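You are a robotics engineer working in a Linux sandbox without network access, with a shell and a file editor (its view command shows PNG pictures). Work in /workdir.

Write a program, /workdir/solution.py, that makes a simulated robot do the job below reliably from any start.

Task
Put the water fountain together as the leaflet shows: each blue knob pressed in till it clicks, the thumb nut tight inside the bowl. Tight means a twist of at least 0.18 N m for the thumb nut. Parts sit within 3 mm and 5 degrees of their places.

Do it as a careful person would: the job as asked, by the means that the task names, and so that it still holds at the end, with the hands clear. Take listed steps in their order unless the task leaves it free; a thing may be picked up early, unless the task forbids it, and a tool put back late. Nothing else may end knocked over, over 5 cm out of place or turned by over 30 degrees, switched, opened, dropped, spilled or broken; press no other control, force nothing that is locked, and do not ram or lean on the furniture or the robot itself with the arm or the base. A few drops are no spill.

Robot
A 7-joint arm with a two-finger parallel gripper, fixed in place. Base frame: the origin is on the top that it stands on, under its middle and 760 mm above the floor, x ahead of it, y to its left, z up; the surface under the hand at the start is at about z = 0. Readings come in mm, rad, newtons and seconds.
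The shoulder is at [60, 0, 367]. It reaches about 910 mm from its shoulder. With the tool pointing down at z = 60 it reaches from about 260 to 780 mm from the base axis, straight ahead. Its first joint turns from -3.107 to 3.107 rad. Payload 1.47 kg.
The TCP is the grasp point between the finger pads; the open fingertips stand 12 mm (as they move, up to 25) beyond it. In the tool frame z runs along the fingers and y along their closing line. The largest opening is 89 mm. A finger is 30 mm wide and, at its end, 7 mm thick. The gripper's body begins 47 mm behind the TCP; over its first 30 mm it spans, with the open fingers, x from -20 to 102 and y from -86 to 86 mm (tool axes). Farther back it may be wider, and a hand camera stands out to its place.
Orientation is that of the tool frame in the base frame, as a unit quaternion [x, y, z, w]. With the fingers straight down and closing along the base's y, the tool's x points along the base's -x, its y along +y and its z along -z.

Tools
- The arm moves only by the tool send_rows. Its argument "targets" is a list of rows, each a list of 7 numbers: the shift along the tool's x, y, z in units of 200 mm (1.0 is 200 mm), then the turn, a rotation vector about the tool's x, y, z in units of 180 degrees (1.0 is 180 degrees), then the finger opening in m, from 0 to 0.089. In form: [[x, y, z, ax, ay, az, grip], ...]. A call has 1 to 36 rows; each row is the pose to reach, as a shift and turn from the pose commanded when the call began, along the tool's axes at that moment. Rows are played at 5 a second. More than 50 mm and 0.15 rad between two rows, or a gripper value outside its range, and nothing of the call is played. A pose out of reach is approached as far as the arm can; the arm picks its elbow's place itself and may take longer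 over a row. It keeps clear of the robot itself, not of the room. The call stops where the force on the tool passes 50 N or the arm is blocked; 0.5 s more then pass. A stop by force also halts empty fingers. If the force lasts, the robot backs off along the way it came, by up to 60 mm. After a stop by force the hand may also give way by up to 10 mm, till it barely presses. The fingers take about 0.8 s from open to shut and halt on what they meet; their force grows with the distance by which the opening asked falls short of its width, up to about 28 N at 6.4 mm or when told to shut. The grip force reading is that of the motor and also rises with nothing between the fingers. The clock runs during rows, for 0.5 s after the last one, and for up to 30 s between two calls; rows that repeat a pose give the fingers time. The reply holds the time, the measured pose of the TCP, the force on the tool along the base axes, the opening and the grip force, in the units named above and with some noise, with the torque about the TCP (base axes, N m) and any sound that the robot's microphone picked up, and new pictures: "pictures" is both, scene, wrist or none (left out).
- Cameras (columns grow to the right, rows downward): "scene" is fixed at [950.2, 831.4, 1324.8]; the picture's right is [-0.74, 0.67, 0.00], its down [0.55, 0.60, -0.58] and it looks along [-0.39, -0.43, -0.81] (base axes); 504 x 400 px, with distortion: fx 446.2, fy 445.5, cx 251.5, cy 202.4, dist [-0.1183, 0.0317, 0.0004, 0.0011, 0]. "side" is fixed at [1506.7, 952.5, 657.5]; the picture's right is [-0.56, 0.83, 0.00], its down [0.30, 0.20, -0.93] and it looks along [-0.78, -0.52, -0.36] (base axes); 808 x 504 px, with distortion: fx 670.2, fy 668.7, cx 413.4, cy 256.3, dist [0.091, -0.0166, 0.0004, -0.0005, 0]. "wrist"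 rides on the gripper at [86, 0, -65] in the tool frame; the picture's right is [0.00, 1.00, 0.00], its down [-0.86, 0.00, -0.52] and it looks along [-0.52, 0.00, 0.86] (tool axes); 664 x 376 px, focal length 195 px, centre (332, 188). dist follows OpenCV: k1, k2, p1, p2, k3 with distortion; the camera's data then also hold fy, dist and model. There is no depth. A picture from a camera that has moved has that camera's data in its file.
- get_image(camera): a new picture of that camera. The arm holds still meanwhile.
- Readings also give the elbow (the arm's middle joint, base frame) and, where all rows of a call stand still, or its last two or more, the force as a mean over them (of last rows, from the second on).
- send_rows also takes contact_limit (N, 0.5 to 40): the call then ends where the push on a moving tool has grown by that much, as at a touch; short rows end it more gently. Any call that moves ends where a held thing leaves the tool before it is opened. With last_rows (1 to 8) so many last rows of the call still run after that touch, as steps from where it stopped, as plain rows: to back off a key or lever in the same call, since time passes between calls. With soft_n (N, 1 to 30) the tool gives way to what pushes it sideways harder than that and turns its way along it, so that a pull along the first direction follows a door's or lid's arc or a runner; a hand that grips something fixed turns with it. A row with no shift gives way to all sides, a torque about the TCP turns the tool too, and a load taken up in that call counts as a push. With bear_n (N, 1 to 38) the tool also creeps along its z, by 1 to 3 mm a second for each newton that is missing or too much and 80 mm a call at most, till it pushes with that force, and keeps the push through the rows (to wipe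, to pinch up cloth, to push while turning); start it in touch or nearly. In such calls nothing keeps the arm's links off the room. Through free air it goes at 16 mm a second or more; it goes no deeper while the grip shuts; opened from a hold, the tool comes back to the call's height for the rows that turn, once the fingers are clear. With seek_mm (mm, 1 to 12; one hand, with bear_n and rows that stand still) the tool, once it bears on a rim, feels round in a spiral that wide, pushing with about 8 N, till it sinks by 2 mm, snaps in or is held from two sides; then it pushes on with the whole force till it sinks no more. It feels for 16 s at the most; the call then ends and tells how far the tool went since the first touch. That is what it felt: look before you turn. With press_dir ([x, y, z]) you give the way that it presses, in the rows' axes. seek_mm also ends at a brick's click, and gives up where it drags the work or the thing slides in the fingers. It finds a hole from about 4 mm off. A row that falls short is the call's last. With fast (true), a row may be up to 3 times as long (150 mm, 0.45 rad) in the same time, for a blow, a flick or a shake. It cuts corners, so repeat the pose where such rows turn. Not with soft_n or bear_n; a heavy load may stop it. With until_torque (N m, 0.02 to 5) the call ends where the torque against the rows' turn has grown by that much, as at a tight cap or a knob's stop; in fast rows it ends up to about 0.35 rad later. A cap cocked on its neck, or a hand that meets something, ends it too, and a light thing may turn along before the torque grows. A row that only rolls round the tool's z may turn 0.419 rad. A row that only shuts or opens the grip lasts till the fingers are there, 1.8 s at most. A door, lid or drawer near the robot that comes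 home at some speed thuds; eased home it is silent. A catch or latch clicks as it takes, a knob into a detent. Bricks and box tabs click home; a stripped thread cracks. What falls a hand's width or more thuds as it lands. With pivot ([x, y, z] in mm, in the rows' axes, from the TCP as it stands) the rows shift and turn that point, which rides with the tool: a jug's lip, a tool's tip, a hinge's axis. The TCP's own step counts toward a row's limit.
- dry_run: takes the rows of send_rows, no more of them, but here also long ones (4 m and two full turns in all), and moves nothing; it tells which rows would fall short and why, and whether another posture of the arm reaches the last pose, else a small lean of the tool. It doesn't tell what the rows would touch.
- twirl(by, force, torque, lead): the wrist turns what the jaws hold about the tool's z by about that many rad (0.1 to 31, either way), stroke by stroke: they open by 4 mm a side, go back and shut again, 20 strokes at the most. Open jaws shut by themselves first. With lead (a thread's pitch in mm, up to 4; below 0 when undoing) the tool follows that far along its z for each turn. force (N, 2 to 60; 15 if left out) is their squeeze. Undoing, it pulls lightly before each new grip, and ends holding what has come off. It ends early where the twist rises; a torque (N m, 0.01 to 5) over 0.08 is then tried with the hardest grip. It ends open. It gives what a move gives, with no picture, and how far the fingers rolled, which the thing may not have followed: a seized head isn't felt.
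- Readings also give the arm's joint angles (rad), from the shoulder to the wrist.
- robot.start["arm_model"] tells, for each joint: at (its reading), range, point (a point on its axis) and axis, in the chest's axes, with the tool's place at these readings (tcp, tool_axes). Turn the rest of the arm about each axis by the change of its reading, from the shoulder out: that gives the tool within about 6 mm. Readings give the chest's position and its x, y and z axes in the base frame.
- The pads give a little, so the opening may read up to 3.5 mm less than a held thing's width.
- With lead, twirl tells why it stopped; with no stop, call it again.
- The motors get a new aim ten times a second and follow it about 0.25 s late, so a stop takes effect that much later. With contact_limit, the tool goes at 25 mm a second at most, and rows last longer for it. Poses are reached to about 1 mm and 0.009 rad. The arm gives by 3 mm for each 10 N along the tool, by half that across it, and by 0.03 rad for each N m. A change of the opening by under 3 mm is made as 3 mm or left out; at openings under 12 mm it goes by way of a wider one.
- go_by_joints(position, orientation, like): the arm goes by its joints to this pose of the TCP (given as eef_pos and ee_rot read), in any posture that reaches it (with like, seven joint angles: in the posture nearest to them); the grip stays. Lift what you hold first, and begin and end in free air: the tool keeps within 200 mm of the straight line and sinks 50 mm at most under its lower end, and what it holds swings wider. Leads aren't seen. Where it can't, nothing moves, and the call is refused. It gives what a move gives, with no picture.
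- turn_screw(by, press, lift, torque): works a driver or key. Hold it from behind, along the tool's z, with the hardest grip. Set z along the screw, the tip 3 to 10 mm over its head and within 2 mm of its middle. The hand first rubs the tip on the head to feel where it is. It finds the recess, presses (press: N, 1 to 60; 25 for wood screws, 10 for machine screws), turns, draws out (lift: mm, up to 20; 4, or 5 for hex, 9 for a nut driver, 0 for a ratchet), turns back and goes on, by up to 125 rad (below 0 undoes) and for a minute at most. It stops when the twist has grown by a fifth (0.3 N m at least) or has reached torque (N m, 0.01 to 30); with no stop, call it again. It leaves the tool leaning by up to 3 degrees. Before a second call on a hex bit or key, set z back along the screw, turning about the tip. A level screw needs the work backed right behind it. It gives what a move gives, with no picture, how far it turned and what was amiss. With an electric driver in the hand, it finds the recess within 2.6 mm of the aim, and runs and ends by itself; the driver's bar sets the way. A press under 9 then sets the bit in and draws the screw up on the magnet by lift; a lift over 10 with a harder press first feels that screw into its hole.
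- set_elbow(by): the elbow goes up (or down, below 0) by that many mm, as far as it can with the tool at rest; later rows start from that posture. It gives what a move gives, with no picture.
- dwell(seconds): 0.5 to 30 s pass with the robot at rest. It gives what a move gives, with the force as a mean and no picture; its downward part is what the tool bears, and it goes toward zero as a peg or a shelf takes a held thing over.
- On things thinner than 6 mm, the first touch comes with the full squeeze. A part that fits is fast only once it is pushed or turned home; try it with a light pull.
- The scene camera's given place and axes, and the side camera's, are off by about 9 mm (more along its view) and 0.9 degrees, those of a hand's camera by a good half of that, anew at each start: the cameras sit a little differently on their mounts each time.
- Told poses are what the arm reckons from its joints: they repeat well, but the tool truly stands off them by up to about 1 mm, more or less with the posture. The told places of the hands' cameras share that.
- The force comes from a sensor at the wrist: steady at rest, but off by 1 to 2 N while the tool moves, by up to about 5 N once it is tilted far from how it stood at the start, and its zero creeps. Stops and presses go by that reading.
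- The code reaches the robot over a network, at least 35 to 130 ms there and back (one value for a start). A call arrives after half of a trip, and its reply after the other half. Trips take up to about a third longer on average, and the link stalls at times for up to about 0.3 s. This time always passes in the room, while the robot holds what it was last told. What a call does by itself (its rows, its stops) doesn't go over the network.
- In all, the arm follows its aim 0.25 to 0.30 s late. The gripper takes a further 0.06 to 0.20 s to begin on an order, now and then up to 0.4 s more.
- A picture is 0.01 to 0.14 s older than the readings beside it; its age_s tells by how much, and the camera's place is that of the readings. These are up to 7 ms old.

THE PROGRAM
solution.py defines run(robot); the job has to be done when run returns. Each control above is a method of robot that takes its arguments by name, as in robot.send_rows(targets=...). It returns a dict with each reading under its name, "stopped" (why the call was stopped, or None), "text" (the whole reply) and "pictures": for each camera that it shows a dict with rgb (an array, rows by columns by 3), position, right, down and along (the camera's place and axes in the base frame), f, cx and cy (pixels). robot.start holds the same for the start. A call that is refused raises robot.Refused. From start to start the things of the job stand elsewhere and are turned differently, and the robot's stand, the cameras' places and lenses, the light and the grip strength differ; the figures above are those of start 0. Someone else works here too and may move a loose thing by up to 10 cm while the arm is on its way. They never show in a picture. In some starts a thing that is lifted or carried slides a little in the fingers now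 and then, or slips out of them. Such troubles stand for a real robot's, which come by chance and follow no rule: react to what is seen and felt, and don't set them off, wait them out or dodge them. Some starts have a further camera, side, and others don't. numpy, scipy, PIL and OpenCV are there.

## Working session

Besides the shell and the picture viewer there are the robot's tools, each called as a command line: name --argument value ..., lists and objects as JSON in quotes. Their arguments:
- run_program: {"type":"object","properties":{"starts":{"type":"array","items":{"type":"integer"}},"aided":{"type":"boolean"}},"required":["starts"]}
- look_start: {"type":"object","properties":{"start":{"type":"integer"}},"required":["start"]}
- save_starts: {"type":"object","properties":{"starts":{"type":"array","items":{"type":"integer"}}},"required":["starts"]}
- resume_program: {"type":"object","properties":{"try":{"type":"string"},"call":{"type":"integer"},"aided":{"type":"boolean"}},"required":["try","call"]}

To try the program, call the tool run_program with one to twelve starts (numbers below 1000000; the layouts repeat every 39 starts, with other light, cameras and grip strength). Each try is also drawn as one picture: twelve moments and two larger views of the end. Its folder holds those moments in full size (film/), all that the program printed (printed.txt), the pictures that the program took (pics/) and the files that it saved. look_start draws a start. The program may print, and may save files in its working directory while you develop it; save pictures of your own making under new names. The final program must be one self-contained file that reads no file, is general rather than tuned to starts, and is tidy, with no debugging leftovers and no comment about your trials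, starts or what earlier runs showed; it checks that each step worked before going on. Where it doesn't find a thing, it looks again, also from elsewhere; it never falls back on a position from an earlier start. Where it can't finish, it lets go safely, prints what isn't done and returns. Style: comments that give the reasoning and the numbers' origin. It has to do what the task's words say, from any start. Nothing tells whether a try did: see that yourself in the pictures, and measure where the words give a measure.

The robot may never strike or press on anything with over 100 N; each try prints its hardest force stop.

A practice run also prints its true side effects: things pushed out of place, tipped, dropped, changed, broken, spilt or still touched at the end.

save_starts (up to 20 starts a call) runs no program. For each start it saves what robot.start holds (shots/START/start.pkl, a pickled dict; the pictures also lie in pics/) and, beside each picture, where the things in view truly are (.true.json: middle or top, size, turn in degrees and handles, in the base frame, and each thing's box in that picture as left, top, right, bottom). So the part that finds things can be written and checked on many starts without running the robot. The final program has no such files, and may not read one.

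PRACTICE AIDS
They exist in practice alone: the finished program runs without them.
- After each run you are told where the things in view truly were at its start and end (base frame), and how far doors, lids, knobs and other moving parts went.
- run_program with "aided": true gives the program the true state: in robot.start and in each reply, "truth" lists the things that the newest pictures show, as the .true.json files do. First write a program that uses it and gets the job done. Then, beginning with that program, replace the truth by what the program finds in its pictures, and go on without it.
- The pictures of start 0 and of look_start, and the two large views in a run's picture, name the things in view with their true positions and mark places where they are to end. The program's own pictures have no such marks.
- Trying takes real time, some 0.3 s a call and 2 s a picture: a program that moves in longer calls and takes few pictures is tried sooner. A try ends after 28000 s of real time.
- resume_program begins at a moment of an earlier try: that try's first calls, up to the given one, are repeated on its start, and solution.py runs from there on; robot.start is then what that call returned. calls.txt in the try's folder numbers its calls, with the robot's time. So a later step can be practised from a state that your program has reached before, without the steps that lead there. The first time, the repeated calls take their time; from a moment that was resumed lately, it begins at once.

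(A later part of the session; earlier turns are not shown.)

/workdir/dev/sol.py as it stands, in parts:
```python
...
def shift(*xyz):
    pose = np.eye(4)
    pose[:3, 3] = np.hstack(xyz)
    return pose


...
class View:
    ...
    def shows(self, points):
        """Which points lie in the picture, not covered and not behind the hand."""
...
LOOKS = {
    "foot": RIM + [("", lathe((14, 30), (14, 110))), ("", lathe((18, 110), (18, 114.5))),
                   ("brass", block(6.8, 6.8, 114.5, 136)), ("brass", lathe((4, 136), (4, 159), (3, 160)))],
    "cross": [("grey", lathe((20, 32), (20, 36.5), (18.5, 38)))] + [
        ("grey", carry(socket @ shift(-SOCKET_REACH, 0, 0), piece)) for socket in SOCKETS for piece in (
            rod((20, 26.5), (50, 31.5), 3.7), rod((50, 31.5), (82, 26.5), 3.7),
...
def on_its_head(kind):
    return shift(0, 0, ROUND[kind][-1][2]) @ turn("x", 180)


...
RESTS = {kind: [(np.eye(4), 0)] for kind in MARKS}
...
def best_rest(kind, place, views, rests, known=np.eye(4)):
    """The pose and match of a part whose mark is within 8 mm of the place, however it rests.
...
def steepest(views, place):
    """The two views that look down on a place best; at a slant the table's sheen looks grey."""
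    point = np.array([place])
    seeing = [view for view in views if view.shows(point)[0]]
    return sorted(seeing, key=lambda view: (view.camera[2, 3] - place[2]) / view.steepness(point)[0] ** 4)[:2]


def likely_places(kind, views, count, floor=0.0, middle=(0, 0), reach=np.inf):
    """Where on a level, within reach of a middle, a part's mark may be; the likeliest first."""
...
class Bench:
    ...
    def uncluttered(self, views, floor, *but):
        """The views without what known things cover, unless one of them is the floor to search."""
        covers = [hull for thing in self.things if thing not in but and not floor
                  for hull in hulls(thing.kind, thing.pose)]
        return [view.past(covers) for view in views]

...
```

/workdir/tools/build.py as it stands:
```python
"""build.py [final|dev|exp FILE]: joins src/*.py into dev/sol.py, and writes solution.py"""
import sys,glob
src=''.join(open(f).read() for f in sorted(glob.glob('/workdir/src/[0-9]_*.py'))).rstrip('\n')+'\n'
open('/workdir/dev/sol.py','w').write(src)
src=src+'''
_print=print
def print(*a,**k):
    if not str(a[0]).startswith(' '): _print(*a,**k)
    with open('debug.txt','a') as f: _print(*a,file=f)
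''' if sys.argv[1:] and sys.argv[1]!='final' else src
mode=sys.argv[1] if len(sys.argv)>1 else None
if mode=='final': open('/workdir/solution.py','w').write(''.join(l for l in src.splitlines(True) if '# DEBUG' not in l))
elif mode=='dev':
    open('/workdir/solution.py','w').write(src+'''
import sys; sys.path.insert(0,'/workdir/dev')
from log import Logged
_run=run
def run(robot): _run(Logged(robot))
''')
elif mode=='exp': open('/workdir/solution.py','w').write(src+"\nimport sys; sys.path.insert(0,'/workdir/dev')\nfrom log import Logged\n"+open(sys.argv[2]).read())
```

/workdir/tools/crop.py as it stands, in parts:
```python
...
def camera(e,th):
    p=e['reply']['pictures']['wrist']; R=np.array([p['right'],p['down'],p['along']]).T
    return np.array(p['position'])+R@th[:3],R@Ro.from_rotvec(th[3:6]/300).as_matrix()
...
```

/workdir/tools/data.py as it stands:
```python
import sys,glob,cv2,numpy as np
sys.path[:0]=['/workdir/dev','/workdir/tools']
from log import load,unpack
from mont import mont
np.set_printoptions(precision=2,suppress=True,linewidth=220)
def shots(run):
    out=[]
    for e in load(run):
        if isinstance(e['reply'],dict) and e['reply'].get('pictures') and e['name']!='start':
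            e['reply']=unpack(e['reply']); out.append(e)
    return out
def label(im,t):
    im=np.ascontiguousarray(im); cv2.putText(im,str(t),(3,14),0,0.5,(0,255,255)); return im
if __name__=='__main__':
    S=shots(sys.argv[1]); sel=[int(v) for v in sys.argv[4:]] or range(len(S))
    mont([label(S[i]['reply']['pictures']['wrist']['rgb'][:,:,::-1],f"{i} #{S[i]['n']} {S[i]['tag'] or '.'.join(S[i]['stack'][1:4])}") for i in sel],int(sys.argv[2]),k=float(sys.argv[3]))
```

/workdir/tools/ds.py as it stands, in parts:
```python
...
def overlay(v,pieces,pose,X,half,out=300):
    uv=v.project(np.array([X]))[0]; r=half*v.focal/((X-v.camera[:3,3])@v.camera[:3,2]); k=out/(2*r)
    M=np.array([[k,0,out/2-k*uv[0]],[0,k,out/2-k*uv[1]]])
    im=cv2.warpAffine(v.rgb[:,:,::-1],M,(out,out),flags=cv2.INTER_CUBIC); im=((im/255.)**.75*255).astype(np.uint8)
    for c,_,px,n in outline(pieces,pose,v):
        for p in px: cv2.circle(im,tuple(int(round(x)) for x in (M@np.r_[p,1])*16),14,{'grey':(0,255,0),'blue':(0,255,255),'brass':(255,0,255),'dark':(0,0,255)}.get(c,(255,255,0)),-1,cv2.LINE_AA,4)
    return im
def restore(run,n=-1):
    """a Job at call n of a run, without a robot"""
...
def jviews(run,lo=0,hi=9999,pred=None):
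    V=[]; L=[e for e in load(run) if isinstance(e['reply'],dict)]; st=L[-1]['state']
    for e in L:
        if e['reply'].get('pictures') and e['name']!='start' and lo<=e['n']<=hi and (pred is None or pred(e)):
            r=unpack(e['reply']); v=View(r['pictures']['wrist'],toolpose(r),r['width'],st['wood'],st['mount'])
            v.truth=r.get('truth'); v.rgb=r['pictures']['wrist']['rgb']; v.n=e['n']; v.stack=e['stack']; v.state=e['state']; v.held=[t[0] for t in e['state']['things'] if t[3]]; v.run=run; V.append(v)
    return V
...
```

```bash
cd /workdir; cat src/5_grasp.py src/6_bench.py
```

```text
# --------------------------------------------------------------------------------- grasps

class Grasp:
    """How the hand takes a part: the part's pose in the tool frame, the opening and the widths to expect."""

    def __init__(self, pose, tips, yaw, width, tilt=0.0, play=7.0, penalty=0.0, narrowest=None):
        self.hold = inverse(pointing_down(tips, yaw, tilt) @ shift(0, 0, -fingertip(narrowest or width))) @ pose
        self.opening, self.penalty = round(width + 2 * play), penalty
        self.widths = ((narrowest or width) - 3, width + 3)     # the pads give by up to 3 mm

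    def tool(self, pose):
        return pose @ inverse(self.hold)


def top_grasps(kind, pose):
    """Grasps from straight above, for a part that stands as it will sit."""
    place, yaws = pose[:3, 3], np.arange(0, 360, 15)
    if not upright(pose):
        return []
    if kind == "cross":                 # between the arms, which the fingers' edges line up
        return [Grasp(pose, place + 25 * UP, bearing(pose[:3, 0]) + yaw, 44) for yaw in yaws[3::6]]
    if kind == "bowl":                  # it is wider than the jaws open, so by its wall
        return [Grasp(pose, place + 62 * heading(yaw) + 55 * UP, yaw + side, 5, play=9)
                for yaw in yaws for side in (-90, 90)]
    height, width = {"knob": (17, 22.6), "washer": (1.8, 42), "nut": (29, 29),
                     "sieve": (12, 16), "lid": (46, 23)}[kind]
    return [Grasp(pose, place + height * UP, yaw, width, play=play, penalty=penalty)
            for yaw in yaws for play, penalty in ((7, 0), (3.5, 0.5))]


def leaning_grasps(kind, pose):
    """Grasps of a lying knob or nut by its head, from which the wrist can bring it upright.

    The fingers lean towards the part's lower end, their lowest corner 2 mm over the table. On a
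    knob their front corner stays 2 mm behind the collar's underside, clear of the socket. The nut
    is to be stood on the table, which the camera only clears with a lean of 47 degrees or more.
    """
    if not lies(pose):
        return []
    head = (pose @ shift(0, 0, 25 if kind == "knob" else 39))[:3, 3] - ROUND[kind][-1][0] * UP
    yaw, grasps = bearing(-pose[:3, 2]), []
    width, best, tilts = (22.6, 28, (4, 12, 20, 28, 36)) if kind == "knob" else (29, 50, (47, 53, 59))
    for tilt, (play, penalty) in itertools.product(tilts, ((6, 0), (3, 0.5))):
        ahead = 11 - 15 * np.cos(np.radians(tilt)) if kind == "knob" else 6
        tips = head + ahead * heading(yaw) + (2 + 15 * np.sin(np.radians(tilt))) * UP
        grasps.append(Grasp(pose, tips, yaw, width, tilt, play, penalty + abs(tilt - best) / 40))
    return grasps


def freeing_grasps(kind, pose):
    """Grasps that only serve to lay a knob or nut somewhere else, from a tight place or its head.

    Across a lying part or end to end is best. At a slant, the part turns as the fingers close.
    """
    if upright(pose):
        return []
    (radius, low, high, _), grasps = ROUND[kind][-1], []
    head, points = (pose @ shift(0, 0, (low + high) / 2))[:3, 3], carry(pose, skin(kind)[:, :3])
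    floor, first = points[:, 2].min(), bearing(pose[:3, 2] if lies(pose) else pose[:3, 0])
    # From its head it has to be turned by 90 degrees, and the camera lets the hand lean back by 30.
    tilts, asides = ((-25, 0, 25), range(-12, 13, 4)) if lies(pose) else ((-30, 60), [0])
    for yaw in range(0, 360, 15):
        way, closing = heading(first + yaw), heading(first + yaw + 90)
        across = (points - head) @ closing if lies(pose) else np.array([-radius, radius])
        middle = head * [1, 1, 0] + (across.min() + across.max()) / 2 * closing
        skew = abs((yaw + 45) % 90 - 45) / 20 + 0.5 * abs(np.sin(np.radians(yaw))) if lies(pose) else 0
        for aside, tilt, play in itertools.product(asides, tilts, (5, 2.5)):
            tips = middle + aside * way + (floor + 2.5 + 15 * np.sin(np.radians(abs(tilt)))) * UP
            penalty = skew + abs(aside) / 12 + abs(tilt) / 40 + (5 - play) / 5
            grasps.append(Grasp(pose, tips, first + yaw, np.ptp(across), tilt, play, penalty, 2 * radius))
    return grasps


HOVER = 105.0           # the hand looks at a part from this far over the grasp


def rate(model, poses, balls, obstacles, least=1.0, above=HOVER):
    """How good each tool pose is, coming from above: clear of things and easy for the arm.

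    -inf marks one that comes nearer to something than least, or that the arm cannot take.
    """
    poses = np.array(poses)
    gap = np.min([clearance(raised(poses, part * above), balls, obstacles, table=False)
                  for part in (0, 0.2, 0.45, 0.7, 1)], 0)
    body = balls[balls[:, 3] > 15]      # fingers may come near the table, the hand's body may not
    usable = np.flatnonzero((gap >= least) & (clearance(poses, body, []) > 4))
    scores = np.full(len(poses), -np.inf)
    if len(usable):
        joints, cost = model.postures(poses[usable])
        lifts = np.isfinite(model.postures(raised(poses[usable], above))[1])
        cost[~lifts | (model.link_gaps(joints, obstacles) < 0)] = np.inf
        scores[usable] = -cost - 5 / (2 + np.minimum(gap[usable], 20))
    return scores


def rate_grasps(model, grasps, pose, obstacles):
    scores = np.zeros(len(grasps))
    for opening in {grasp.opening for grasp in grasps}:
        same = [k for k, grasp in enumerate(grasps) if grasp.opening == opening]
        scores[same] = rate(model, [grasps[k].tool(pose) for k in same], hand(opening), obstacles)
    return scores - [grasp.penalty for grasp in grasps]


# ------------------------------------------------------------------ what is where on the table

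# How many there are of each thing, in an order that finds the most telling ones first.
KINDS = {"foot": 1, "lid": 1, "cross": 1, "bowl": 1, "sieve": 1, "nut": 1, "holder": 1,
         "washer": 1, "knob": 4, "leaflet": 1}
STOCK = {kind: count for kind, count in KINDS.items() if kind in ROUND}
# Under this match a thing is taken not to be there. Small things blur, so they match less well.
LEAST_MATCH = {"foot": 0.32, "lid": 0.3, "cross": 0.25, "bowl": 0.22, "sieve": 0.4, "washer": 0.38,
               "nut": 0.25, "knob": 0.12, "holder": 0.28, "leaflet": 0.2}
FAINT_MATCH = 0.1       # does for a part that the hand or other parts half hide
# What a small part that falls may come to lie on: the height and radius of each such floor.
FLOORS = {"sieve": (3, 52), "bowl": (4.5, 42), "foot": (20, 68), "holder": (20, 105)}
ON_FOUNTAIN = 50.0      # any floor over this height is a seat on the fountain

# The leaflet's order. For each part: the height of its seat over the table; how far over the seat
# it is clear of what it goes onto (the stud ends at 160, the bowl's rim at 220); and how far over
# the seat it may seem to be and still have gone on, which is well under where it would stick.
# The nut's seat is where it sinks to on the stud's end, before it is screwed down.
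Seat = collections.namedtuple("Seat", "height clear slack")
SEATS = {"cross": Seat(99, 57, 6), "knob": Seat(125, 22, 2.5), "washer": Seat(137, 35, 5),
         "bowl": Seat(145, 27, 5), "nut": Seat(157.5, 77, 2.2), "sieve": Seat(204, 28, 5),
         "lid": Seat(216, 20, 4)}

# Camera places and yaws that between them see all the table that the arm reaches.
SURVEY = [((330, 520, 430), 15), ((400, 230, 430), 0), ((400, -40, 430), 0), ((320, -330, 430), -15),
          ((640, -150, 290), -50), ((640, 300, 290), 50)]
# Before the first look, anything as tall as the foot or the leaflet may stand anywhere.
UNKNOWN = [box(np.eye(4), (-100, -700, 0), (800, 900, 165)), box(np.eye(4), (-100, 230, 0), (180, 900, 240))]
# Someone may have moved a loose part, so the hand travels over the tallest, the bowl.
LOOSE_LAYER = box(np.eye(4), (-100, -700, 0), (800, 900, 60))


class Thing:
    def __init__(self, kind, pose, floor=0.0):
        self.kind, self.pose, self.floor, self.seated = kind, pose, floor, kind == "foot"


class Bench:
    """What is known of the things, and the looking that keeps it true."""

    def __init__(self, arm):
        self.arm, self.things, self.refuted = arm, [], []
        self.held, self.hold = None, None       # the part in the hand and its pose in the tool frame
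        self.wood, self.mount = None, np.eye(4)

    def all(self, kind, seated=None):
        return [thing for thing in self.things if thing.kind == kind and seated in (None, thing.seated)]

    def one(self, kind):
        return self.all(kind)[0]

    def lacking(self):
        return [kind for kind, count in STOCK.items() if len(self.all(kind)) < count]

    def seats(self, kind):
        """The free seats for a kind of part."""
        if kind != "knob":
            return [raised(self.one("foot").pose, SEATS[kind].height)]
        cross = raised(self.one("cross").pose, SEATS[kind].height - SEATS["cross"].height)
        return [cross @ socket for socket in SOCKETS
                if all(apart(cross @ socket, knob.pose) > 30 for knob in self.all(kind, seated=True))]

    # ---- getting about

    def obstacles(self, *but):
        return STAND + [solid for thing in self.things if thing not in (self.held, *but)
                        for solid in solids(thing.kind, thing.pose)]

    def balls(self, opening):
        """The hand with what it holds."""
        if not self.held:
            return hand(opening)
        part = skin(self.held.kind)
        part[:, :3] = carry(self.hold, part[:, :3])
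        return np.vstack([hand(opening), part])

    def go(self, goal):
        obstacles = self.obstacles() + ([LOOSE_LAYER] if self.all("foot") else UNKNOWN)
        if not self.arm.travel(goal, self.balls(self.arm.width), obstacles):
            raise Trouble(f"the arm did not get through ({self.arm.stopped or 'out of reach'})")

    def look(self):
        self.arm.send([np.eye(4)], pictures="wrist")
        picture = self.arm.reply["pictures"]["wrist"]
        if self.wood is None:
            self.wood = wood_colour(picture)
        return View(picture, self.arm.pose, self.arm.width, self.wood, self.mount)

    def look_from(self, poses, first=False):
        """A picture from the easiest of some tool poses, or from the first that can be taken."""
        scores = rate(self.arm.model, poses, hand(self.arm.width), self.obstacles(), least=12, above=30)
        if not np.isfinite(scores.max()):
            raise Trouble("there is no room to look")
        self.go(poses[np.argmax(np.isfinite(scores) if first else scores)])
        return self.look()

    def glance(self, poses):
        """A picture from the first of some tool poses that can be taken, as a list: it may be empty."""
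        try:
            return [self.look_from(poses, first=True)]
        except Trouble:
            if self.arm.stopped:
                raise
            return []

    def tour(self, aside):
        views = []
        for place, yaw in SURVEY:       # the pole behind the arm or the fountain may be in the way
            views += self.glance([looking_from(np.add(place, aside) + other, yaw)
                                  for other in ((0, 0, 0), (50, 0, 0), (100, 0, 50))])
        if len(views) < 3:
            raise Trouble("the arm cannot look over the table")
        return views

    # ---- finding things

    def uncluttered(self, views, floor, *but):
        """The views without what known things cover, unless one of them is the floor to search."""
        covers = [hull for thing in self.things if thing not in but and not floor
                  for hull in hulls(thing.kind, thing.pose)]
        return [view.past(covers) for view in views]

    def rests(self, kind, place, floor):
        """How a part may rest on a floor with its mark at a place."""
        if floor > ON_FOUNTAIN:
            return [(shift(0, 0, floor), 90 if kind == "cross" else 0)]
        rests = [(raised(rest, floor), period) for rest, period in RESTS[kind]]
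        for holder in self.all("holder") if kind == "knob" else ():
            along, across, _ = carry(inverse(holder.pose), np.array([place]))[0]
            if np.abs(along) < 150 and np.hypot(along % HOLE_PITCH - HOLE_PITCH / 2, across) < 12:
                rests.append(IN_HOLDER)
        return rests

    def search(self, kind, views, floor=0.0, middle=(0, 0), reach=np.inf):
        """Adds the things of a kind that the views show on a floor and that are not known yet."""
        count, views = KINDS[kind], self.uncluttered(views, floor)
        if kind in STOCK:
            places = likely_places(kind, views, count - len(self.all(kind)) + 3, floor, middle, reach)
            found = [best_rest(kind, place[:2], steepest(views, place), self.rests(kind, place, floor))
                     for place in places]
        else:
            found = [search_long(kind, views)]
        for pose, score in sorted(found, key=lambda one: -one[1]):
            if (len(self.all(kind)) < count and score * self.trust(kind, pose) > LEAST_MATCH[kind]
                    and self.has_room(kind, pose)):
                self.things.append(Thing(kind, pose, floor))

    def trust(self, kind, pose):
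        """A find has to match better where a close look saw none."""
        return 0.7 ** sum(thing.kind == kind and apart(thing.pose, pose) < 20 for thing in self.refuted)

    def has_room(self, kind, pose):
        """A find lies inside no other thing. Only a washer, of its colour, is ruled out by the holder."""
        taken = [solid for thing in self.things for solid in solids(thing.kind, thing.pose)
                 if thing.kind in STOCK or (thing.kind, kind) == ("holder", "washer")]
        return gaps(mark_of(kind, pose)[None, None], np.zeros(1), taken, table=False)[0] > 0

    def identify(self, views):
        for kind, count in KINDS.items():
            if len(self.all(kind)) < count:
                self.search(kind, views)

    def search_seats(self, kind, views):
        for seat in self.seats(kind):
            rise, score = gauge(kind, seat, steepest(views, mark_of(kind, seat)))
            if score * self.trust(kind, raised(seat, rise)) > 2 * FAINT_MATCH:
                self.things.append(Thing(kind, raised(seat, rise), seat[2, 3] + rise))

    def search_off_table(self, kind, views):
        """Looks for a part that may have fallen onto another one, or else onto its own seat."""
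        for other in list(self.things) if kind in ("knob", "washer", "nut") else ():
            if other.kind in FLOORS and other.pose[2, 3] == 0 and kind in self.lacking():
                self.search(kind, views, FLOORS[other.kind][0], other.pose[:2, 3], FLOORS[other.kind][1])
        if kind in self.lacking():
            self.search_seats(kind, views)

    def find_foot(self, views):
        """Finds how the camera sits on the hand, and the bare foot to a fraction of a mm."""
        self.mount, self.things = calibrate(views), []
        self.identify(views)
        if not self.all("foot"):
            return []
        # It may be moved meanwhile, so the hand keeps over its stud as if its place were unknown.
        foot, close = self.things.pop(0), []
        place = foot.pose[:3, 3]
        away = bearing(place[:2] - SHOULDER)
        for side in (-1, 1):
            for camera in ((0, 0, 268), 70 * heading(away + 60 * side) + 290 * UP):
                close.append(self.look_from([looking_from(place + camera, away + side * yaw)
                                             for yaw in (60, 75, 90)]))
        self.mount = calibrate(views + close)
        place = fit(RIM, foot.pose, close, foot.pose, (6, 6, 0, 0, 0, 0))[0][:3, 3]
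        foot.pose = shift(place) @ turn("z", spigot_yaw(place, close[::2]))
        for view in close:
            self.check_foot(foot, view)
        self.things.append(foot)
        return close

    def check_foot(self, foot, view):
        """Its rim matches by about 0.7 where it is, and by less than half of that 10 mm off."""
        if self.held:
            view = view.past(hulls(self.held.kind, self.arm.pose @ self.hold))
        if likeness(RIM, foot.pose, self.uncluttered([view], 0, foot), 1.2) < 0.3:
            raise Trouble("the foot is not where it was")

    def follow(self, part, pose, error):
        """A part of the fountain is seen at a pose; a shift within the view's error is none."""
        if apart(pose, part.pose) < error:
            pose = shift(part.pose[:3, 3] - pose[:3, 3]) @ pose
        move = pose @ inverse(part.pose)
        for thing in self.things:
            if thing.seated:
                thing.pose = move @ thing.pose

    def follow_foot(self, views):
        """Finds the foot again, which may have been pushed or moved with all that is on it."""
        foot = self.one("foot")
        place = foot.pose[:3, 3]
        starts = [shift(other[:2] - place[:2], 0) @ foot.pose
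                  for other in [place, *likely_places("foot", views, 3, 0, place[:2], 120)]]
        pose, score = max((fit(RIM, start, views, start, (12, 12, 0, 0, 0, 0)) for start in starts),
                          key=lambda one: one[1])
        print(" foot", np.round(pose[:2, 3] - place[:2], 1), round(score, 2))      # DEBUG
        if score > 2 * FAINT_MATCH:
            self.follow(foot, pose, 3)

    def find_sockets(self):
        """Measures how the cross is turned, for it has some play on the spigot."""
        cross = self.one("cross")
        place = cross.pose[:3, 3]
        top = self.look_from([looking_from(place + 220 * UP, yaw, 25) for yaw in range(0, 360, 15)])
        pose, score = best_rest("cross", place[:2], [top], self.rests("cross", place, place[2]), cross.pose)
        print(" sockets", round(score, 2), np.round(pose[:2, 3] - place[:2], 1))      # DEBUG
        if score < 2 * FAINT_MATCH:
            raise Trouble("the cross is not where it was")
        self.follow(cross, pose, 2)

    def survey(self, due):
        """Looks over the table, from other places each time, till all parts are found."""
        views, bare = [], due == "cross"
        for aside in ((0, 0, 0), (60, 110, 0), (-50, -110, 0)):
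            views += self.tour(aside)
            if bare:
                views += self.find_foot(views)
                bare = not self.all("foot")
            else:
                self.follow_foot(views)
            self.things = [thing for thing in self.things if thing.seated or thing.kind == "leaflet"]
            if due == "knob":           # one left in a socket would pass for one on the table behind it
                self.search_seats(due, views)
            self.identify(views)
            if not self.lacking():
                return
        if bare:
            raise Trouble("the foot is not to be seen")
        self.search_off_table(due, views)

    def refit(self, thing, view):
        """Measures a loose thing anew, however it rests; False if it is not where it was."""
        views, place = self.uncluttered([view], thing.floor, thing), mark_of(thing.kind, thing.pose)
        if thing.kind == "holder":
            pose, score = fit(LOOKS["holder"], thing.pose, views, thing.pose, (6, 6, 0, 0, 0, 3))
        else:
            pose, score = best_rest(thing.kind, place[:2], views,
                                    self.rests(thing.kind, place, thing.floor), thing.pose)
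        there = score > (FAINT_MATCH if thing.floor else LEAST_MATCH[thing.kind])
        if there:
            thing.pose = pose
        return there

    def refine(self, thing, views):
        """Measures a part more closely; False if the last view does not show it there."""
        views, pieces = self.uncluttered(views, thing.floor, thing), looks(thing.kind, thing.pose)
        spans = (3, 3, 0, 0, 0, 8 if thing.kind == "cross" or lies(thing.pose) else 0)
        thing.pose = fit(pieces, thing.pose, views, shift(mark_of(thing.kind, thing.pose)), spans)[0]
        print(" near", thing.kind, np.round([likeness(pieces, thing.pose, [v], 1.2) for v in views], 2))      # DEBUG
        return likeness(pieces, thing.pose, views[-1:], 1.2) > FAINT_MATCH

    def watch(self, view, target):
        """Brings the target and the loose things beside it up to date from a picture.

        What is not where it was is searched for in the picture. A neighbour that is not found
        there is left in its old place, to be on the safe side.
        """
        gone = []
        for thing in self.things:
            if thing.seated or thing.kind == "leaflet":
                continue
            mark = mark_of(thing.kind, thing.pose)[None]
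            plain = view.steepness(mark)[0] > 0.7 and self.uncluttered([view], thing.floor, thing)[0].shows(mark)[0]
            if (thing is target or plain) and not self.refit(thing, view):
                gone.append(thing)
        if target in gone:
            self.refuted.append(target)
        if gone:
            self.things = [thing for thing in self.things if thing not in gone]
            self.identify([view])
            self.things += [thing for thing in gone if thing is not target
                            and len(self.all(thing.kind)) < KINDS[thing.kind]]
```

```bash
cd /workdir; cat src/7_job.py; cat dev/log.py; cat tools/ds.py
```

```text
# ------------------------------------------------------------------------------------ the job

PITCH, NUT_TRAVEL = 1.25, 8.0           # of the stud's M8 thread; from the nut's seat to the bowl
# N m: well over the 0.18 asked, for all the noise, and under the 0.6 at which the foot turns.
TIGHT, TIGHT_ENOUGH = 0.33, 0.26


def laid(kind, pose):
    """How a part is to rest when it is put aside."""
    return np.eye(4) if upright(pose) and kind != "knob" else RESTS[kind][0][0]


class Job:
    def __init__(self, robot):
        self.arm = Arm(robot)
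        self.bench, self.mishaps = Bench(self.arm), (Trouble, robot.Refused)
        self.grasp, self.failed = None, []      # the grasp in use, and tool poses that came to nothing

    # ---- taking and laying down

    def best_grasp(self, things, family, *ignored):
        """The best of a family of grasps on any of the things: its score, the thing and the grasp."""
        best = (-np.inf, None, None)
        for thing in things:
            grasps = family(thing.kind, thing.pose)
            if grasps:
                scores = rate_grasps(self.arm.model, grasps, thing.pose, self.bench.obstacles(thing, *ignored))
                tries = np.array([sum(alike(grasp.tool(thing.pose), tool, 15, 12) for tool in self.failed)
                                  for grasp in grasps])
                scores -= np.where(tries < 2, tries, np.inf)
                best = max(best, (scores.max(), thing, grasps[scores.argmax()]), key=lambda one: one[0])
        return best

    def choose(self, kind):
        """The next thing to take, its grasp, and how to lay it down (None: it goes to its seat)."""
        things = self.bench.all(kind, seated=False)
        # The nut has to be turned from above, so a lying one is first stood on the table.
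        for family, rest in ((top_grasps, None), (leaning_grasps, np.eye(4) if kind == "nut" else None),
                             (freeing_grasps, RESTS[kind][0][0])):
            _, thing, grasp = self.best_grasp(things, family)
            if thing:
                return thing, grasp, rest
        # Each of them is hemmed in, so the nearest other part that opens a way is moved aside.
        others = [thing for thing in self.bench.things if thing.kind in SEATS and not thing.seated]
        for other in sorted(others, key=lambda other: min(apart(other.pose, thing.pose) for thing in things)):
            for family in (top_grasps, freeing_grasps):
                _, thing, grasp = self.best_grasp([other], family)
                if thing and any(self.best_grasp(things, way, other)[1] for way in (top_grasps, freeing_grasps)):
                    return thing, grasp, laid(thing.kind, thing.pose)
        self.failed.clear()
        raise Trouble(f"the fingers cannot get at the {kind}")

    def still_good(self, thing, grasp, planned):
        tool = grasp.tool(thing.pose)
        return thing in self.bench.things and alike(tool, planned, 15, 18) and np.isfinite(
            rate(self.arm.model, [tool], hand(grasp.opening), self.bench.obstacles(thing), least=-1.5)[0])

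    def take(self, thing, grasp):
        """Closes the fingers on a part; False if a close look calls for another plan."""
        arm, bench, planned = self.arm, self.bench, grasp.tool(thing.pose)
        self.failed.append(planned)
        over, views, may_tip = raised(planned, HOVER), [], thing.kind == "knob" and lies(thing.pose)
        if may_tip:                     # only a look from the side tells whether it lies level
            views += bench.glance([raised(over, z) @ shift(0, y, 0) for z in (0, 60) for y in (-80, 80)])
        bench.go(over)
        arm.jaws(grasp.opening)
        views.append(bench.look())
        bench.watch(views[-1], thing)
        if not self.still_good(thing, grasp, planned):
            return False
        arm.line(raised(grasp.tool(thing.pose), HOVER))
        if not arm.line(raised(grasp.tool(thing.pose), 35), contact_limit=6):
            raise Trouble(f"the hand did not get down to the {thing.kind}")
        views.append(bench.look())
        if not bench.refine(thing, views[-2:]) or not self.still_good(thing, grasp, planned):
            arm.line(raised(arm.aim, HOVER - 35))
            return False
        tool = grasp.tool(thing.pose)
        hold = inverse(tool) @ true_rest(thing.pose, views) if may_tip else grasp.hold
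        arm.line(raised(tool, 35))
        arm.line(tool, contact_limit=6)
        # A wide part that has fallen may lean on another one, and so be met sooner.
        if apart(arm.pose, tool) > (15 if MARKS[thing.kind][2] > 40 or thing.kind == "lid" else 2.5):
            raise Trouble(f"the fingers did not get round the {thing.kind}")
        arm.jaws(0)
        if not grasp.widths[0] < arm.width < grasp.widths[1]:
            raise Trouble(f"the fingers closed to {arm.width:.0f} mm on the {thing.kind}")
        arm.holding, bench.held, bench.hold, self.grasp = arm.width, thing, hold, grasp
        self.failed.pop()
        return True

    def rate_places(self, poses, balls):
        return rate(self.arm.model, np.array(poses) @ inverse(self.bench.hold), balls, self.bench.obstacles(), 0)

    def lower(self, pose, clear):
        """Brings the held part over a pose, and down from where it is clear until it touches."""
        arm, bench, tool = self.arm, self.bench, pose @ inverse(self.bench.hold)
        bench.go(raised(tool, clear + 25))
        if pose[2, 3] > ON_FOUNTAIN and bench.held.kind != "knob":      # a leaning hand looks past the foot
            bench.check_foot(bench.one("foot"), bench.look())
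        arm.line(raised(tool, -3), speed=15, contact_limit=4)

    def release(self, pose, rise):
        arm, bench = self.arm, self.bench
        bench.held.pose, bench.held = pose, None
        arm.jaws(self.grasp.opening)
        arm.line(raised(arm.aim, rise), speed=80)

    def free_spots(self):
        """A few places with much room round them, near the hand and at an easy reach."""
        grid = table_grid(25, 20)
        room = gaps(grid.reshape(-1, 1, 3), np.array([170.0]), self.bench.obstacles(), table=False)
        merit = 1 + (np.minimum(room, 0).reshape(grid.shape[:2])
                     - 0.4 * np.abs(np.linalg.norm(grid[..., :2] - SHOULDER, axis=2) - 500)
                     - 0.05 * np.linalg.norm(grid - self.arm.pose[:3, 3], axis=2)) / 400
        # The table goes on for this far round the foot, and no nearer to the robot.
        merit[(np.abs(grid - self.bench.one("foot").pose[:3, 3] - (95, 0, 0)) > (145, 400, 99)).any(2)] = 0
        return peaks(merit, 25, 70, 6)

    def lay_down(self, rest):
        """Sets the held part down where it can be taken again well, or else back where it was."""
        bench, thing = self.bench, self.bench.held
        rest = min((rest @ turn("z", roll) for roll in range(0, 360, 15)),      # with the hand on top
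                   key=lambda rolled: (rolled @ inverse(bench.hold))[2, 2])
        best, place = -np.inf, thing.pose
        for rank, spot in enumerate(self.free_spots()):
            poses = [shift(spot, 0) @ turn("z", yaw) @ rest for yaw in range(0, 360, 20)]
            for pose, score in zip(poses, self.rate_places(poses, bench.balls(self.grasp.opening)) - rank / 3):
                if score > best and lies(pose):
                    score += 1 + self.best_grasp([Thing(thing.kind, pose)], leaning_grasps)[0]
                if score > best:
                    best, place = score, pose
        self.lower(place, HOVER - 25)
        # A part slides by up to 8 mm in the fingers; any higher, it is on top of something.
        if (self.arm.pose @ bench.hold)[2, 3] > place[2, 3] + 15:
            raise Trouble(f"something is in the way under the {thing.kind}")
        thing.floor *= place is thing.pose
        self.release(place @ turn("z", bearing(-place[2])) if lies(place) else place, HOVER)    # unrolled

    # ---- putting together

    def bring(self):
        """Brings the held part down onto the seat, and in the turn, that suits the arm best."""
        kind = self.bench.held.kind
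        seats = [seat @ turn("z", yaw) for seat in self.bench.seats(kind)
                 for yaw in range(0, 360, 90 if kind == "cross" else 15)]
        scores = self.rate_places(raised(np.array(seats), 3), hand(self.grasp.opening))
        if not np.isfinite(scores.max()):
            raise Trouble(f"the arm cannot bring the {kind} to its seat")
        self.lower(seats[scores.argmax()], SEATS[kind].clear)
        return seats[scores.argmax()]

    def arrived(self, seat):
        """Whether the held part is down on its seat. It may have slid in the fingers, so also by sight."""
        kind, pose = self.bench.held.kind, self.arm.pose @ self.bench.hold
        reckoned = pose[2, 3] - seat[2, 3]
        seen, score = gauge(kind, raised(pose, -reckoned), [self.bench.look()])
        print(" over", kind, round(reckoned, 1), round(seen, 1), round(score, 2))      # DEBUG
        if reckoned < -12:
            raise Trouble(f"there is no seat under the {kind}")
        return reckoned < 2.5 or (seen < SEATS[kind].slack and score > FAINT_MATCH and kind != "knob")

    def settle(self, seat):
        """Bears on the held part; while that leaves it on a rim, feels round for the way in."""
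        kind = self.bench.held.kind
        for newtons, options in ((7 if kind == "knob" else 4, {}), (8, {"seek_mm": 3}), (8, {"seek_mm": 6})):
            self.arm.press(newtons, **options)
            if self.arm.clicked or self.arrived(seat):
                return
        raise Trouble(f"the {kind} did not go on")

    def click(self):
        """Presses a knob harder step by step, so that it gets no more force than it needs."""
        for newtons in range(10, 39, 4):
            if not self.arm.clicked:
                self.arm.press(newtons)
                if self.arm.clicked: print(" snap", newtons)      # DEBUG
        if not self.arm.clicked:
            raise Trouble("a knob did not click")

    def tighten(self):
        """Turns the nut on in small steps; True once it holds the twist.

        The fingers slip over the knurls with a twist that rises and falls every 30 degrees, so
        in a weak grip the most that a whole such period gives has to do.
        """
        arm, twists = self.arm, [0.0]
        arm.jaws(0)
        while len(twists) < 20 and twists[-1] < TIGHT:
            arm.send([turn("z", 1)] + [turn("z", 2)] * 3)
            twists.append(arm.twist())
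        print(" twists", np.round(twists, 2))      # DEBUG
        return max(twists) > TIGHT_ENOUGH

    def screw(self):
        """Runs the nut down, two turns at a time: it takes 6.4."""
        for _ in range(10):
            self.arm.twirl(by=4 * np.pi, force=20, torque=0.25, lead=PITCH)
            if self.arm.stopped and self.tighten():
                return
        raise Trouble("the nut does not get tight")

    def fasten(self, seat):
        """Pushes or screws the held part home, lets go, and looks whether it stays there."""
        arm, thing = self.arm, self.bench.held
        self.settle(seat)
        if thing.kind == "knob":
            self.click()
        if thing.kind == "nut":
            self.screw()
            seat = raised(seat, -NUT_TRAVEL)
        self.release(seat, 30)
        if thing.kind != "knob":        # a knob's click has told more than a picture can
            seen, score = gauge(thing.kind, seat, [self.bench.look()])
            print(" released", round(seen, 1), round(score, 2))      # DEBUG
            if seen > max(SEATS[thing.kind].slack, 5) or score < FAINT_MATCH:
                raise Trouble(f"the {thing.kind} does not sit right")
        thing.seated = True
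        arm.line(raised(arm.aim, SEATS[thing.kind].clear))

    def step(self, kind):
        """Does the next thing towards getting a part of this kind on."""
        arm, bench = self.arm, self.bench
        if kind == "knob":
            bench.find_sockets()
        thing, grasp, rest = self.choose(kind)
        if not self.take(thing, grasp):
            print(" replan", kind)      # DEBUG
            return
        if thing.floor > ON_FOUNTAIN:   # it may have caught already, so it is not pulled at
            self.fasten(min(bench.seats(kind), key=lambda seat: apart(seat, thing.pose)))
        elif not arm.line(raised(arm.aim, HOVER), speed=80):
            raise Trouble(f"the {thing.kind} did not come up")
        elif rest is None:
            self.fasten(self.bring())
        else:
            self.lay_down(rest)

    def let_go(self):
        """After a mishap: gets the hand empty and clear."""
        arm, bench = self.arm, self.bench
        # The heaviest part weighs 3 N; one that takes more to lift is stuck, and is left there.
        if arm.holding and not arm.line(raised(arm.aim, 20), contact_limit=8) and arm.stopped:
            arm.press(2)
            arm.holding = 0.0
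        if not arm.holding:
            bench.held = None
            arm.jaws(arm.width + 8)
        arm.line(raised(arm.aim, np.clip(380 - arm.pose[2, 3], 0, HOVER)), speed=60)
        if arm.holding:
            self.lay_down(laid(bench.held.kind, arm.pose @ bench.hold))

    def put_on(self, kind):
        """Gets all parts of a kind on. After each mishap it looks at everything anew."""
        bench, upsets, upset = self.bench, 0, False
        for _ in range(8 + 4 * STOCK[kind]):
            try:
                if upset:
                    self.let_go()
                if upset or kind in bench.lacking():
                    bench.survey(kind)
                if not bench.all(kind, seated=False):
                    raise Trouble(f"no {kind} is to be seen")
                upset = False
                self.step(kind)
            except self.mishaps as mishap:
                print(f"With the {kind}: {mishap}.")
                upsets, upset = upsets + 1, True
            if len(bench.all(kind, seated=True)) == STOCK[kind]:
                return True
            if upsets > 5 + STOCK[kind]:
                break
        return False

    def withdraw(self):
        """Leaves the hand empty and clear; at worst a held part is set down right where it is."""
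        for _ in range(3):
            try:
                return self.let_go()
            except self.mishaps:
                pass
        self.arm.holding = 0.0
        self.arm.line(raised(self.arm.aim, -self.arm.pose[2, 3]), contact_limit=4)
        self.let_go()


def run(robot):
    job, left = Job(robot), list(SEATS)
    while left and job.put_on(left[0]):
        left.pop(0)
    job.withdraw()
    print(f"Not done: the {', '.join(left)} still to go on." if left else "The fountain is put together.")
"""Logging wrapper (development only): keeps every call and reply, pictures as PNG bytes."""
import pickle, cv2, numpy as np, sys
def pack(d):
    d=dict(d); P={}
    for c,p in (d.get('pictures') or {}).items():
        if c!='wrist': continue
        p=dict(p); p['png']=cv2.imencode('.png',p.pop('rgb'))[1].tobytes(); P[c]=p
    d['pictures']=P; return d
def unpack(d):
    d=dict(d); d['pictures']={c:{**p,'rgb':cv2.imdecode(np.frombuffer(p['png'],np.uint8),1)} for c,p in d.get('pictures',{}).items()}; return d
class Logged:
    def __init__(s,robot):
        s._r=robot; s.start=robot.start; s.Refused=robot.Refused; s.tag=''; s.n=0
        s._f=open('log.pkl','wb'); s._put('start',{},robot.start)
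    def _put(s,name,kw,d):
        fr=sys._getframe(2); st=[]
        B=None
        while fr and fr.f_code.co_name!='run':
            st.append(fr.f_code.co_name); o=fr.f_locals.get('self'); fr=fr.f_back
            o=getattr(o,'bench',o)
            if type(o).__name__=='Bench': B=o
        state=B and dict(things=[(t.kind,t.pose.copy(),t.seated,t is B.held) for t in B.things],mount=B.mount,wood=B.wood,hold=B.hold)
        pickle.dump(dict(state=state,n=s.n,name=name,kw=kw,tag=s.tag,stack=st[::-1],reply=pack(d) if isinstance(d,dict) else d),s._f); s._f.flush()
    def __getattr__(s,name):
        def call(**kw):
            try: d=getattr(s._r,name)(**kw)
            except s._r.Refused as e:
                print('REFUSED',name,str(e)[:200]); s._put(name,kw,str(e)); raise
            s.n+=1; s._put(name,kw,d); s.last=d; return d
        return call
def load(run):
    out=[]
    with open(run+'/log.pkl','rb') as f:
        while True:
            try: out.append(pickle.load(f))
            except EOFError: return out
import sys,time,os; sys.path.insert(0,'/workdir/tools')
os.system('python /workdir/tools/build.py')
from data import *
import pickle, sol
from sol import *
NAMES={'fountain foot':'foot','tap cross':'cross','cork washer':'washer','glass bowl':'bowl','ice sieve':'sieve','domed lid':'lid','tap knob':'knob','thumb nut':'nut','knob holder':'holder','leaflet':'leaflet'}
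import collections; NAMES=collections.defaultdict(lambda:'other',NAMES)
def toolpose(r):
    T=shift(r['eef_pos']); T[:3,:3]=Rotation.from_quat(r['ee_rot']).as_matrix(); return T
def views(run,mount=None):
    S=shots(run); wood=np.mean([wood_colour(e['reply']['pictures']['wrist']) for e in S[:4]],0); V=[]
    if mount is None:
        try: mount=pickle.load(open(run+'/mount.pkl','rb'))
        except: mount=np.eye(4)
    for e in S:
        r=e['reply']; v=View(r['pictures']['wrist'],toolpose(r),r['width'],wood,mount); v.tag=NAMES.get(e['tag'],e['tag']); v.truth=r.get('truth'); v.rgb=r['pictures']['wrist']['rgb']; v.n=e['n']; v.stack=e['stack']; V.append(v)
    return V
def vec(M): return np.r_[M[:3,3],Rotation.from_matrix(M[:3,:3]).as_rotvec()*300]
RUNS=sorted(glob.glob('/workdir/runs/01[01]_*'))
def truepose(t):
    k=NAMES[t['name']]; c=np.array(t['centre'],float); y=t['yaw']
    if k=='knob':
        if t['tilt']<45: return shift(c[:2],c[2]-17)
        return shift(c[:2],11.3)@turn('z',y)@turn('y',-90)@shift(0,0,-17)
    if k=='nut':
        if t['tilt']<45: return shift(c[:2],c[2]-24.5)
        return shift(c)@turn('z',y+90)@turn('y',-t['tilt'])@shift(0,0,-24.5)
    if k=='leaflet': return shift(c[:2],0)@turn('z',y)@shift(0,-96.5,0)
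    if k=='holder': return shift(c[:2],0)@turn('z',y+90)
    return shift(c[:2],max(0,c[2]-t['size'][2]/2-.5))@turn('z',y)
def nearest(v,kind):
    L=[t for t in v.truth if NAMES[t['name']]==kind]
    return truepose(min(L,key=lambda t:np.linalg.norm(np.array(t['centre'][:2])-v.camera[:2,3])))
def overlay(v,pieces,pose,X,half,out=300):
    uv=v.project(np.array([X]))[0]; r=half*v.focal/((X-v.camera[:3,3])@v.camera[:3,2]); k=out/(2*r)
    M=np.array([[k,0,out/2-k*uv[0]],[0,k,out/2-k*uv[1]]])
    im=cv2.warpAffine(v.rgb[:,:,::-1],M,(out,out),flags=cv2.INTER_CUBIC); im=((im/255.)**.75*255).astype(np.uint8)
    for c,_,px,n in outline(pieces,pose,v):
        for p in px: cv2.circle(im,tuple(int(round(x)) for x in (M@np.r_[p,1])*16),14,{'grey':(0,255,0),'blue':(0,255,255),'brass':(255,0,255),'dark':(0,0,255)}.get(c,(255,255,0)),-1,cv2.LINE_AA,4)
    return im
def restore(run,n=-1):
    """a Job at call n of a run, without a robot"""
    L=[e for e in load(run) if isinstance(e['reply'],dict)]
    class R: start=L[0]["reply"]; Refused=KeyError
    e=L[-1] if n<0 else [e for e in L if e['n']==n][0]
    J=Job(R); J.arm.read(e['reply']); B=J.bench; st=e['state']; B.mount,B.wood,B.hold=st['mount'],st['wood'],st['hold']
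    for k,p,s,h in st['things']:
        t=Thing(k,p); t.seated=s; B.things.append(t)
        if h: B.held=t
    return J
def jviews(run,lo=0,hi=9999,pred=None):
    V=[]; L=[e for e in load(run) if isinstance(e['reply'],dict)]; st=L[-1]['state']
    for e in L:
        if e['reply'].get('pictures') and e['name']!='start' and lo<=e['n']<=hi and (pred is None or pred(e)):
            r=unpack(e['reply']); v=View(r['pictures']['wrist'],toolpose(r),r['width'],st['wood'],st['mount'])
            v.truth=r.get('truth'); v.rgb=r['pictures']['wrist']['rgb']; v.n=e['n']; v.stack=e['stack']; v.state=e['state']; v.held=[t[0] for t in e['state']['things'] if t[3]]; v.run=run; V.append(v)
    return V
MID={'knob':17,'nut':24.5,'cross':19,'foot':80,'washer':4,'bowl':37.5,'sieve':16,'lid':32.5,'holder':10,'leaflet':0}
def centre(k,p): return (p@shift(0,0,MID[k]))[:3,3]
def truth_near(v,k,p):
    L=[t for t in v.truth or [] if NAMES[t['name']]==k]
    return min(L,key=lambda t:np.linalg.norm(t['centre']-centre(k,p))) if L else None
```

```bash
cd /workdir; python tools/ph.py runs/027_start267 140 300 | head -60; cat runs/027_start267/printed.txt | head -40; cat tools/tr.py tools/ph.py tools/st.py tools/mis.py
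```

```text
140 step.take [301 360 133] | 143 step.take [299 280 132] | 146 step.take [300 278  63] | 150 step.line [299 278 117] | 151 let_go.jaws [299 278 116] | 152 let_go.line [299 278 222] | 153 survey.tour [266 503 345] | 205 step.find_sockets [472  40 218] | 208 step.take [507 172 134] | 210 step.take [254 208 135] | 213 step.take [331 194 134] | 216 step.take [333 195  64] | 220 step.line [332 194 134] | 221 let_go.jaws [332 195 134] | 222 let_go.line [331 194 239] | 223 survey.tour [343 265 269] | 278 step.find_sockets [472  39 218] | 281 step.take [251 171 165] | 283 step.take [250 170 134] | 286 step.take [330 159 134] | 289 let_go.jaws [331 160 113] | 290 let_go.line [331 160 218] | 291 survey.tour [344 244 254] | With the knob: a part slipped out of the fingers.
With the knob: a part slipped out of the fingers.
With the knob: the hand did not get down to the knob.
With the knob: a part slipped out of the fingers.
With the knob: no knob is to be seen.
With the knob: the arm did not get through (the arm was blocked (forearm on the robot's body); the commanded pose is now the measured one).
With the knob: no knob is to be seen.
Not done: the knob, washer, bowl, nut, sieve, lid still to go on.
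"""tr.py RUN from to: one line per call"""
import sys; sys.path.insert(0,'/workdir/tools')
from ds import *
def extra(r): return ' | '.join(l for l in r['text'].split('\n') if l and not l.startswith(('t:','eef_pos','ee_rot','contact_force','moment','width','finger_force','joint angles','elbow','chest','mean force','picture','truth','joints allow')))
def errs(e,kinds=None):
    out=[]
    r=e['reply']
    for k,p,seated,held in e['state']['things']:
        if kinds and k not in kinds and not held: continue
        if held: p=toolpose(r)@e['state']['hold']
        c=(p@shift(0,0,{'knob':17,'nut':24.5,'cross':19,'foot':80,'washer':4,'bowl':37.5,'sieve':16,'lid':32.5,'holder':10,'leaflet':0}[k]))[:3,3]
        L=[t for t in r.get('truth') or [] if NAMES[t['name']]==k]
        if not L: continue
        t=min(L,key=lambda t:np.linalg.norm(t['centre']-c))
        d=np.array(t['centre'])-c
        if np.linalg.norm(d)>150: continue
        s=f"{'*' if held else ''}{k}{d.round(1)} t{t['tilt']:.0f}"
        if k in('cross','foot'): s+=f" y{(t['yaw']-bearing(p[:3,0])+45)%90-45:.1f}"
        out.append(s)
    return ' '.join(out)
if __name__=='__main__':
    L=load(sys.argv[1]); a,b=int(sys.argv[2]),int(sys.argv[3]); kinds=sys.argv[4:] or ['foot']
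    for e in L:
        if not a<=e['n']<=b: continue
        r=e['reply']
        if isinstance(r,str): print('REFUSED',r[:200]); continue
        o={k:v for k,v in e['kw'].items() if k not in('targets','position','orientation','like','press_dir','pictures')}
        print(e['n'],f"{r['t']:.0f}s",'.'.join(e['stack'][-3:]),o or '',np.array(r['eef_pos']).round(1),'F',np.array(r.get('mean force',r['contact_force'])).round(1),'w',r['width'],extra(r)[:230],errs(e,kinds) if r.get('pictures') and e['state'] else '')
"""ph.py RUN from to: phases with positions"""
import sys; sys.path.insert(0,'/workdir/tools')
from ds import *
L=[e for e in load(sys.argv[1]) if isinstance(e['reply'],dict)]; last=None
for e in L:
    if not int(sys.argv[2])<=e['n']<=int(sys.argv[3]): continue
    k='.'.join(e['stack'][1:3])
    if k!=last or (e['reply'].get('pictures') and 'take' in k): print(e['n'],k,np.array(e['reply']['eef_pos']).round().astype(int),end=' | ')
    last=k
"""st.py RUN n: bench state vs truth"""
import sys; sys.path.insert(0,'/workdir/tools')
from ds import *
def show(run,n):
    L=[e for e in load(run) if isinstance(e['reply'],dict)]
    e=L[-1] if n<0 else [e for e in L if e['n']==n][0]
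    TT=[]
    for f in L:
        if f['n']<=e['n'] and f['reply'].get('truth'): TT=[t for t in TT if not any(u['name']==t['name'] and (t['name']!='tap knob' or np.linalg.norm(np.subtract(u['centre'],t['centre']))<5) for u in f['reply']['truth'])]+f['reply']['truth']
    for k,p,s,h in e['state']['things']:
        if s: continue
        c=centre(k,p); T=[t for t in TT if NAMES[t['name']]==k]
        t=min(T,key=lambda t:np.linalg.norm(t['centre']-c)) if T else None
        print(f"  {k}{'*' if h else ''}",c.round(),'up' if upright(p) else 'ly',round(bearing(p[:3,0] if upright(p) else -p[:3,2])),t and (t['centre'],t['yaw'],t['tilt']))
if __name__=='__main__': show(sys.argv[1],int(sys.argv[2]))
"""mis.py RUN: for each mishap the calls before it and the loose knobs/nut vs truth"""
import sys; sys.path.insert(0,'/workdir/tools')
from tr import *
from st import show
run=sys.argv[1]; L=[e for e in load(run) if isinstance(e['reply'],dict) and e['state']]
back=int(sys.argv[2]) if sys.argv[2:] else 4
for i,e in enumerate(L):
    if 'let_go' in e['stack'] and 'withdraw' not in e['stack'] and 'let_go' not in L[i-1]['stack']:
        print('--',run[-12:],e['n'])
        for f in L[i-back:i]:
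            r=f['reply']; print(f['n'],'.'.join(f['stack'][-4:-1]),np.array(r['eef_pos']).round(1),'F',np.array(r['contact_force']).round(0),'w',r['width'],extra(r)[:60])
        show(run,L[i-1]['n'])
```

```bash
cd /workdir; cat > /tmp/a.py <<'E'
import sys; sys.path.insert(0,'/workdir/tools')
from ds import *
run='runs/027_start267'
V=jviews(run,153,204)
print([(v.n,v.camera[:3,3].round()) for v in V])
J=restore(run,204); B=J.bench
for t in B.things: print(t.kind,t.pose[:3,3].round(),t.seated)
print([ (t['centre'],t['tilt']) for t in V[1].truth if t['name']=='tap knob'])
P=np.array([316,263,9.])
vs=B.uncluttered(V,0)
print([(v.n,v.shows(P[None])[0],u.shows(P[None])[0]) for v,u in zip(V,vs)])
print(likely_places('knob',vs,6))
S=steepest(vs,P)
print([v.n for v in S])
for pl in ([316,263],):
  for rest in RESTS['knob']:
    print(best_rest('knob',np.array(pl),S,[rest]))
ims=[overlay(v,LOOKS['knob'],shift(316,263,0)@on_its_head('knob'),P,60) for v in V if v.shows(P[None])[0]][:8]
while len(ims)<8: ims.append(ims[0]*0)
cv2.imwrite('/tmp/o.png',np.vstack([np.hstack(ims[:4]),np.hstack(ims[4:])]))
E
python /tmp/a.py
```

```text
[(154, array([332., 520., 433.])), (156, array([402., 230., 433.])), (159, array([402., -40., 433.])), (162, array([ 322., -330.,  433.])), (167, array([ 641., -151.,  292.])), (170, array([642., 300., 292.])), (173, array([392., 630., 433.])), (176, array([461., 340., 433.])), (178, array([463.,  70., 432.])), (180, array([ 431., -220.,  433.])), (183, array([701., -41., 293.])), (186, array([701., 410., 292.])), (189, array([283., 410., 432.])), (191, array([353., 120., 433.])), (194, array([ 452., -150.,  483.])), (196, array([ 272., -440.,  433.])), (201, array([ 590., -262.,  293.])), (204, array([592., 190., 292.]))]
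leaflet [190. 457.   0.] False
foot [399.  41.   0.] True
cross [399.  41.  99.] True
knob [399. 133. 125.] True
knob [399. -51. 125.] True
lid [430. 212.   0.] False
bowl [ 269. -199.    0.] False
sieve [384. 375.   0.] False
nut [ 277. -355.   17.] False
holder [260. 390.   0.] False
washer [ 334. -378.   -0.] False
knob [337. 227.  11.] False
[([400.0, -52.0, 142.0], 0), ([316.0, 263.0, 17.0], 180), ([334.0, 211.0, 12.0], 90), ([400.0, 132.0, 142.0], 0)]
[(154, np.True_, np.True_), (156, np.True_, np.True_), (159, np.True_, np.True_), (162, np.True_, np.True_), (167, np.False_, np.False_), (170, np.True_, np.True_), (173, np.True_, np.True_), (176, np.True_, np.True_), (178, np.True_, np.True_), (180, np.True_, np.True_), (183, np.False_, np.False_), (186, np.False_, np.False_), (189, np.True_, np.True_), (191, np.True_, np.True_), (194, np.True_, np.True_), (196, np.True_, np.True_), (201, np.False_, np.False_), (204, np.True_, np.True_)]
[]
[156, 191]
(array([[ -0.  ,   0.91,   0.42, 312.45],
       [  0.  ,   0.42,  -0.91, 273.24],
       [ -1.  ,   0.  ,  -0.  ,  11.3 ],
       [  0.  ,   0.  ,   0.  ,   1.  ]]), np.float32(0.17084558))
(array([[  1.  ,  -0.  ,   0.  , 315.68],
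       [ -0.  ,  -1.  ,  -0.  , 263.57],
       [  0.  ,   0.  ,  -1.  ,  34.  ],
       [  0.  ,   0.  ,   0.  ,   1.  ]]), np.float32(0.24578366))
```

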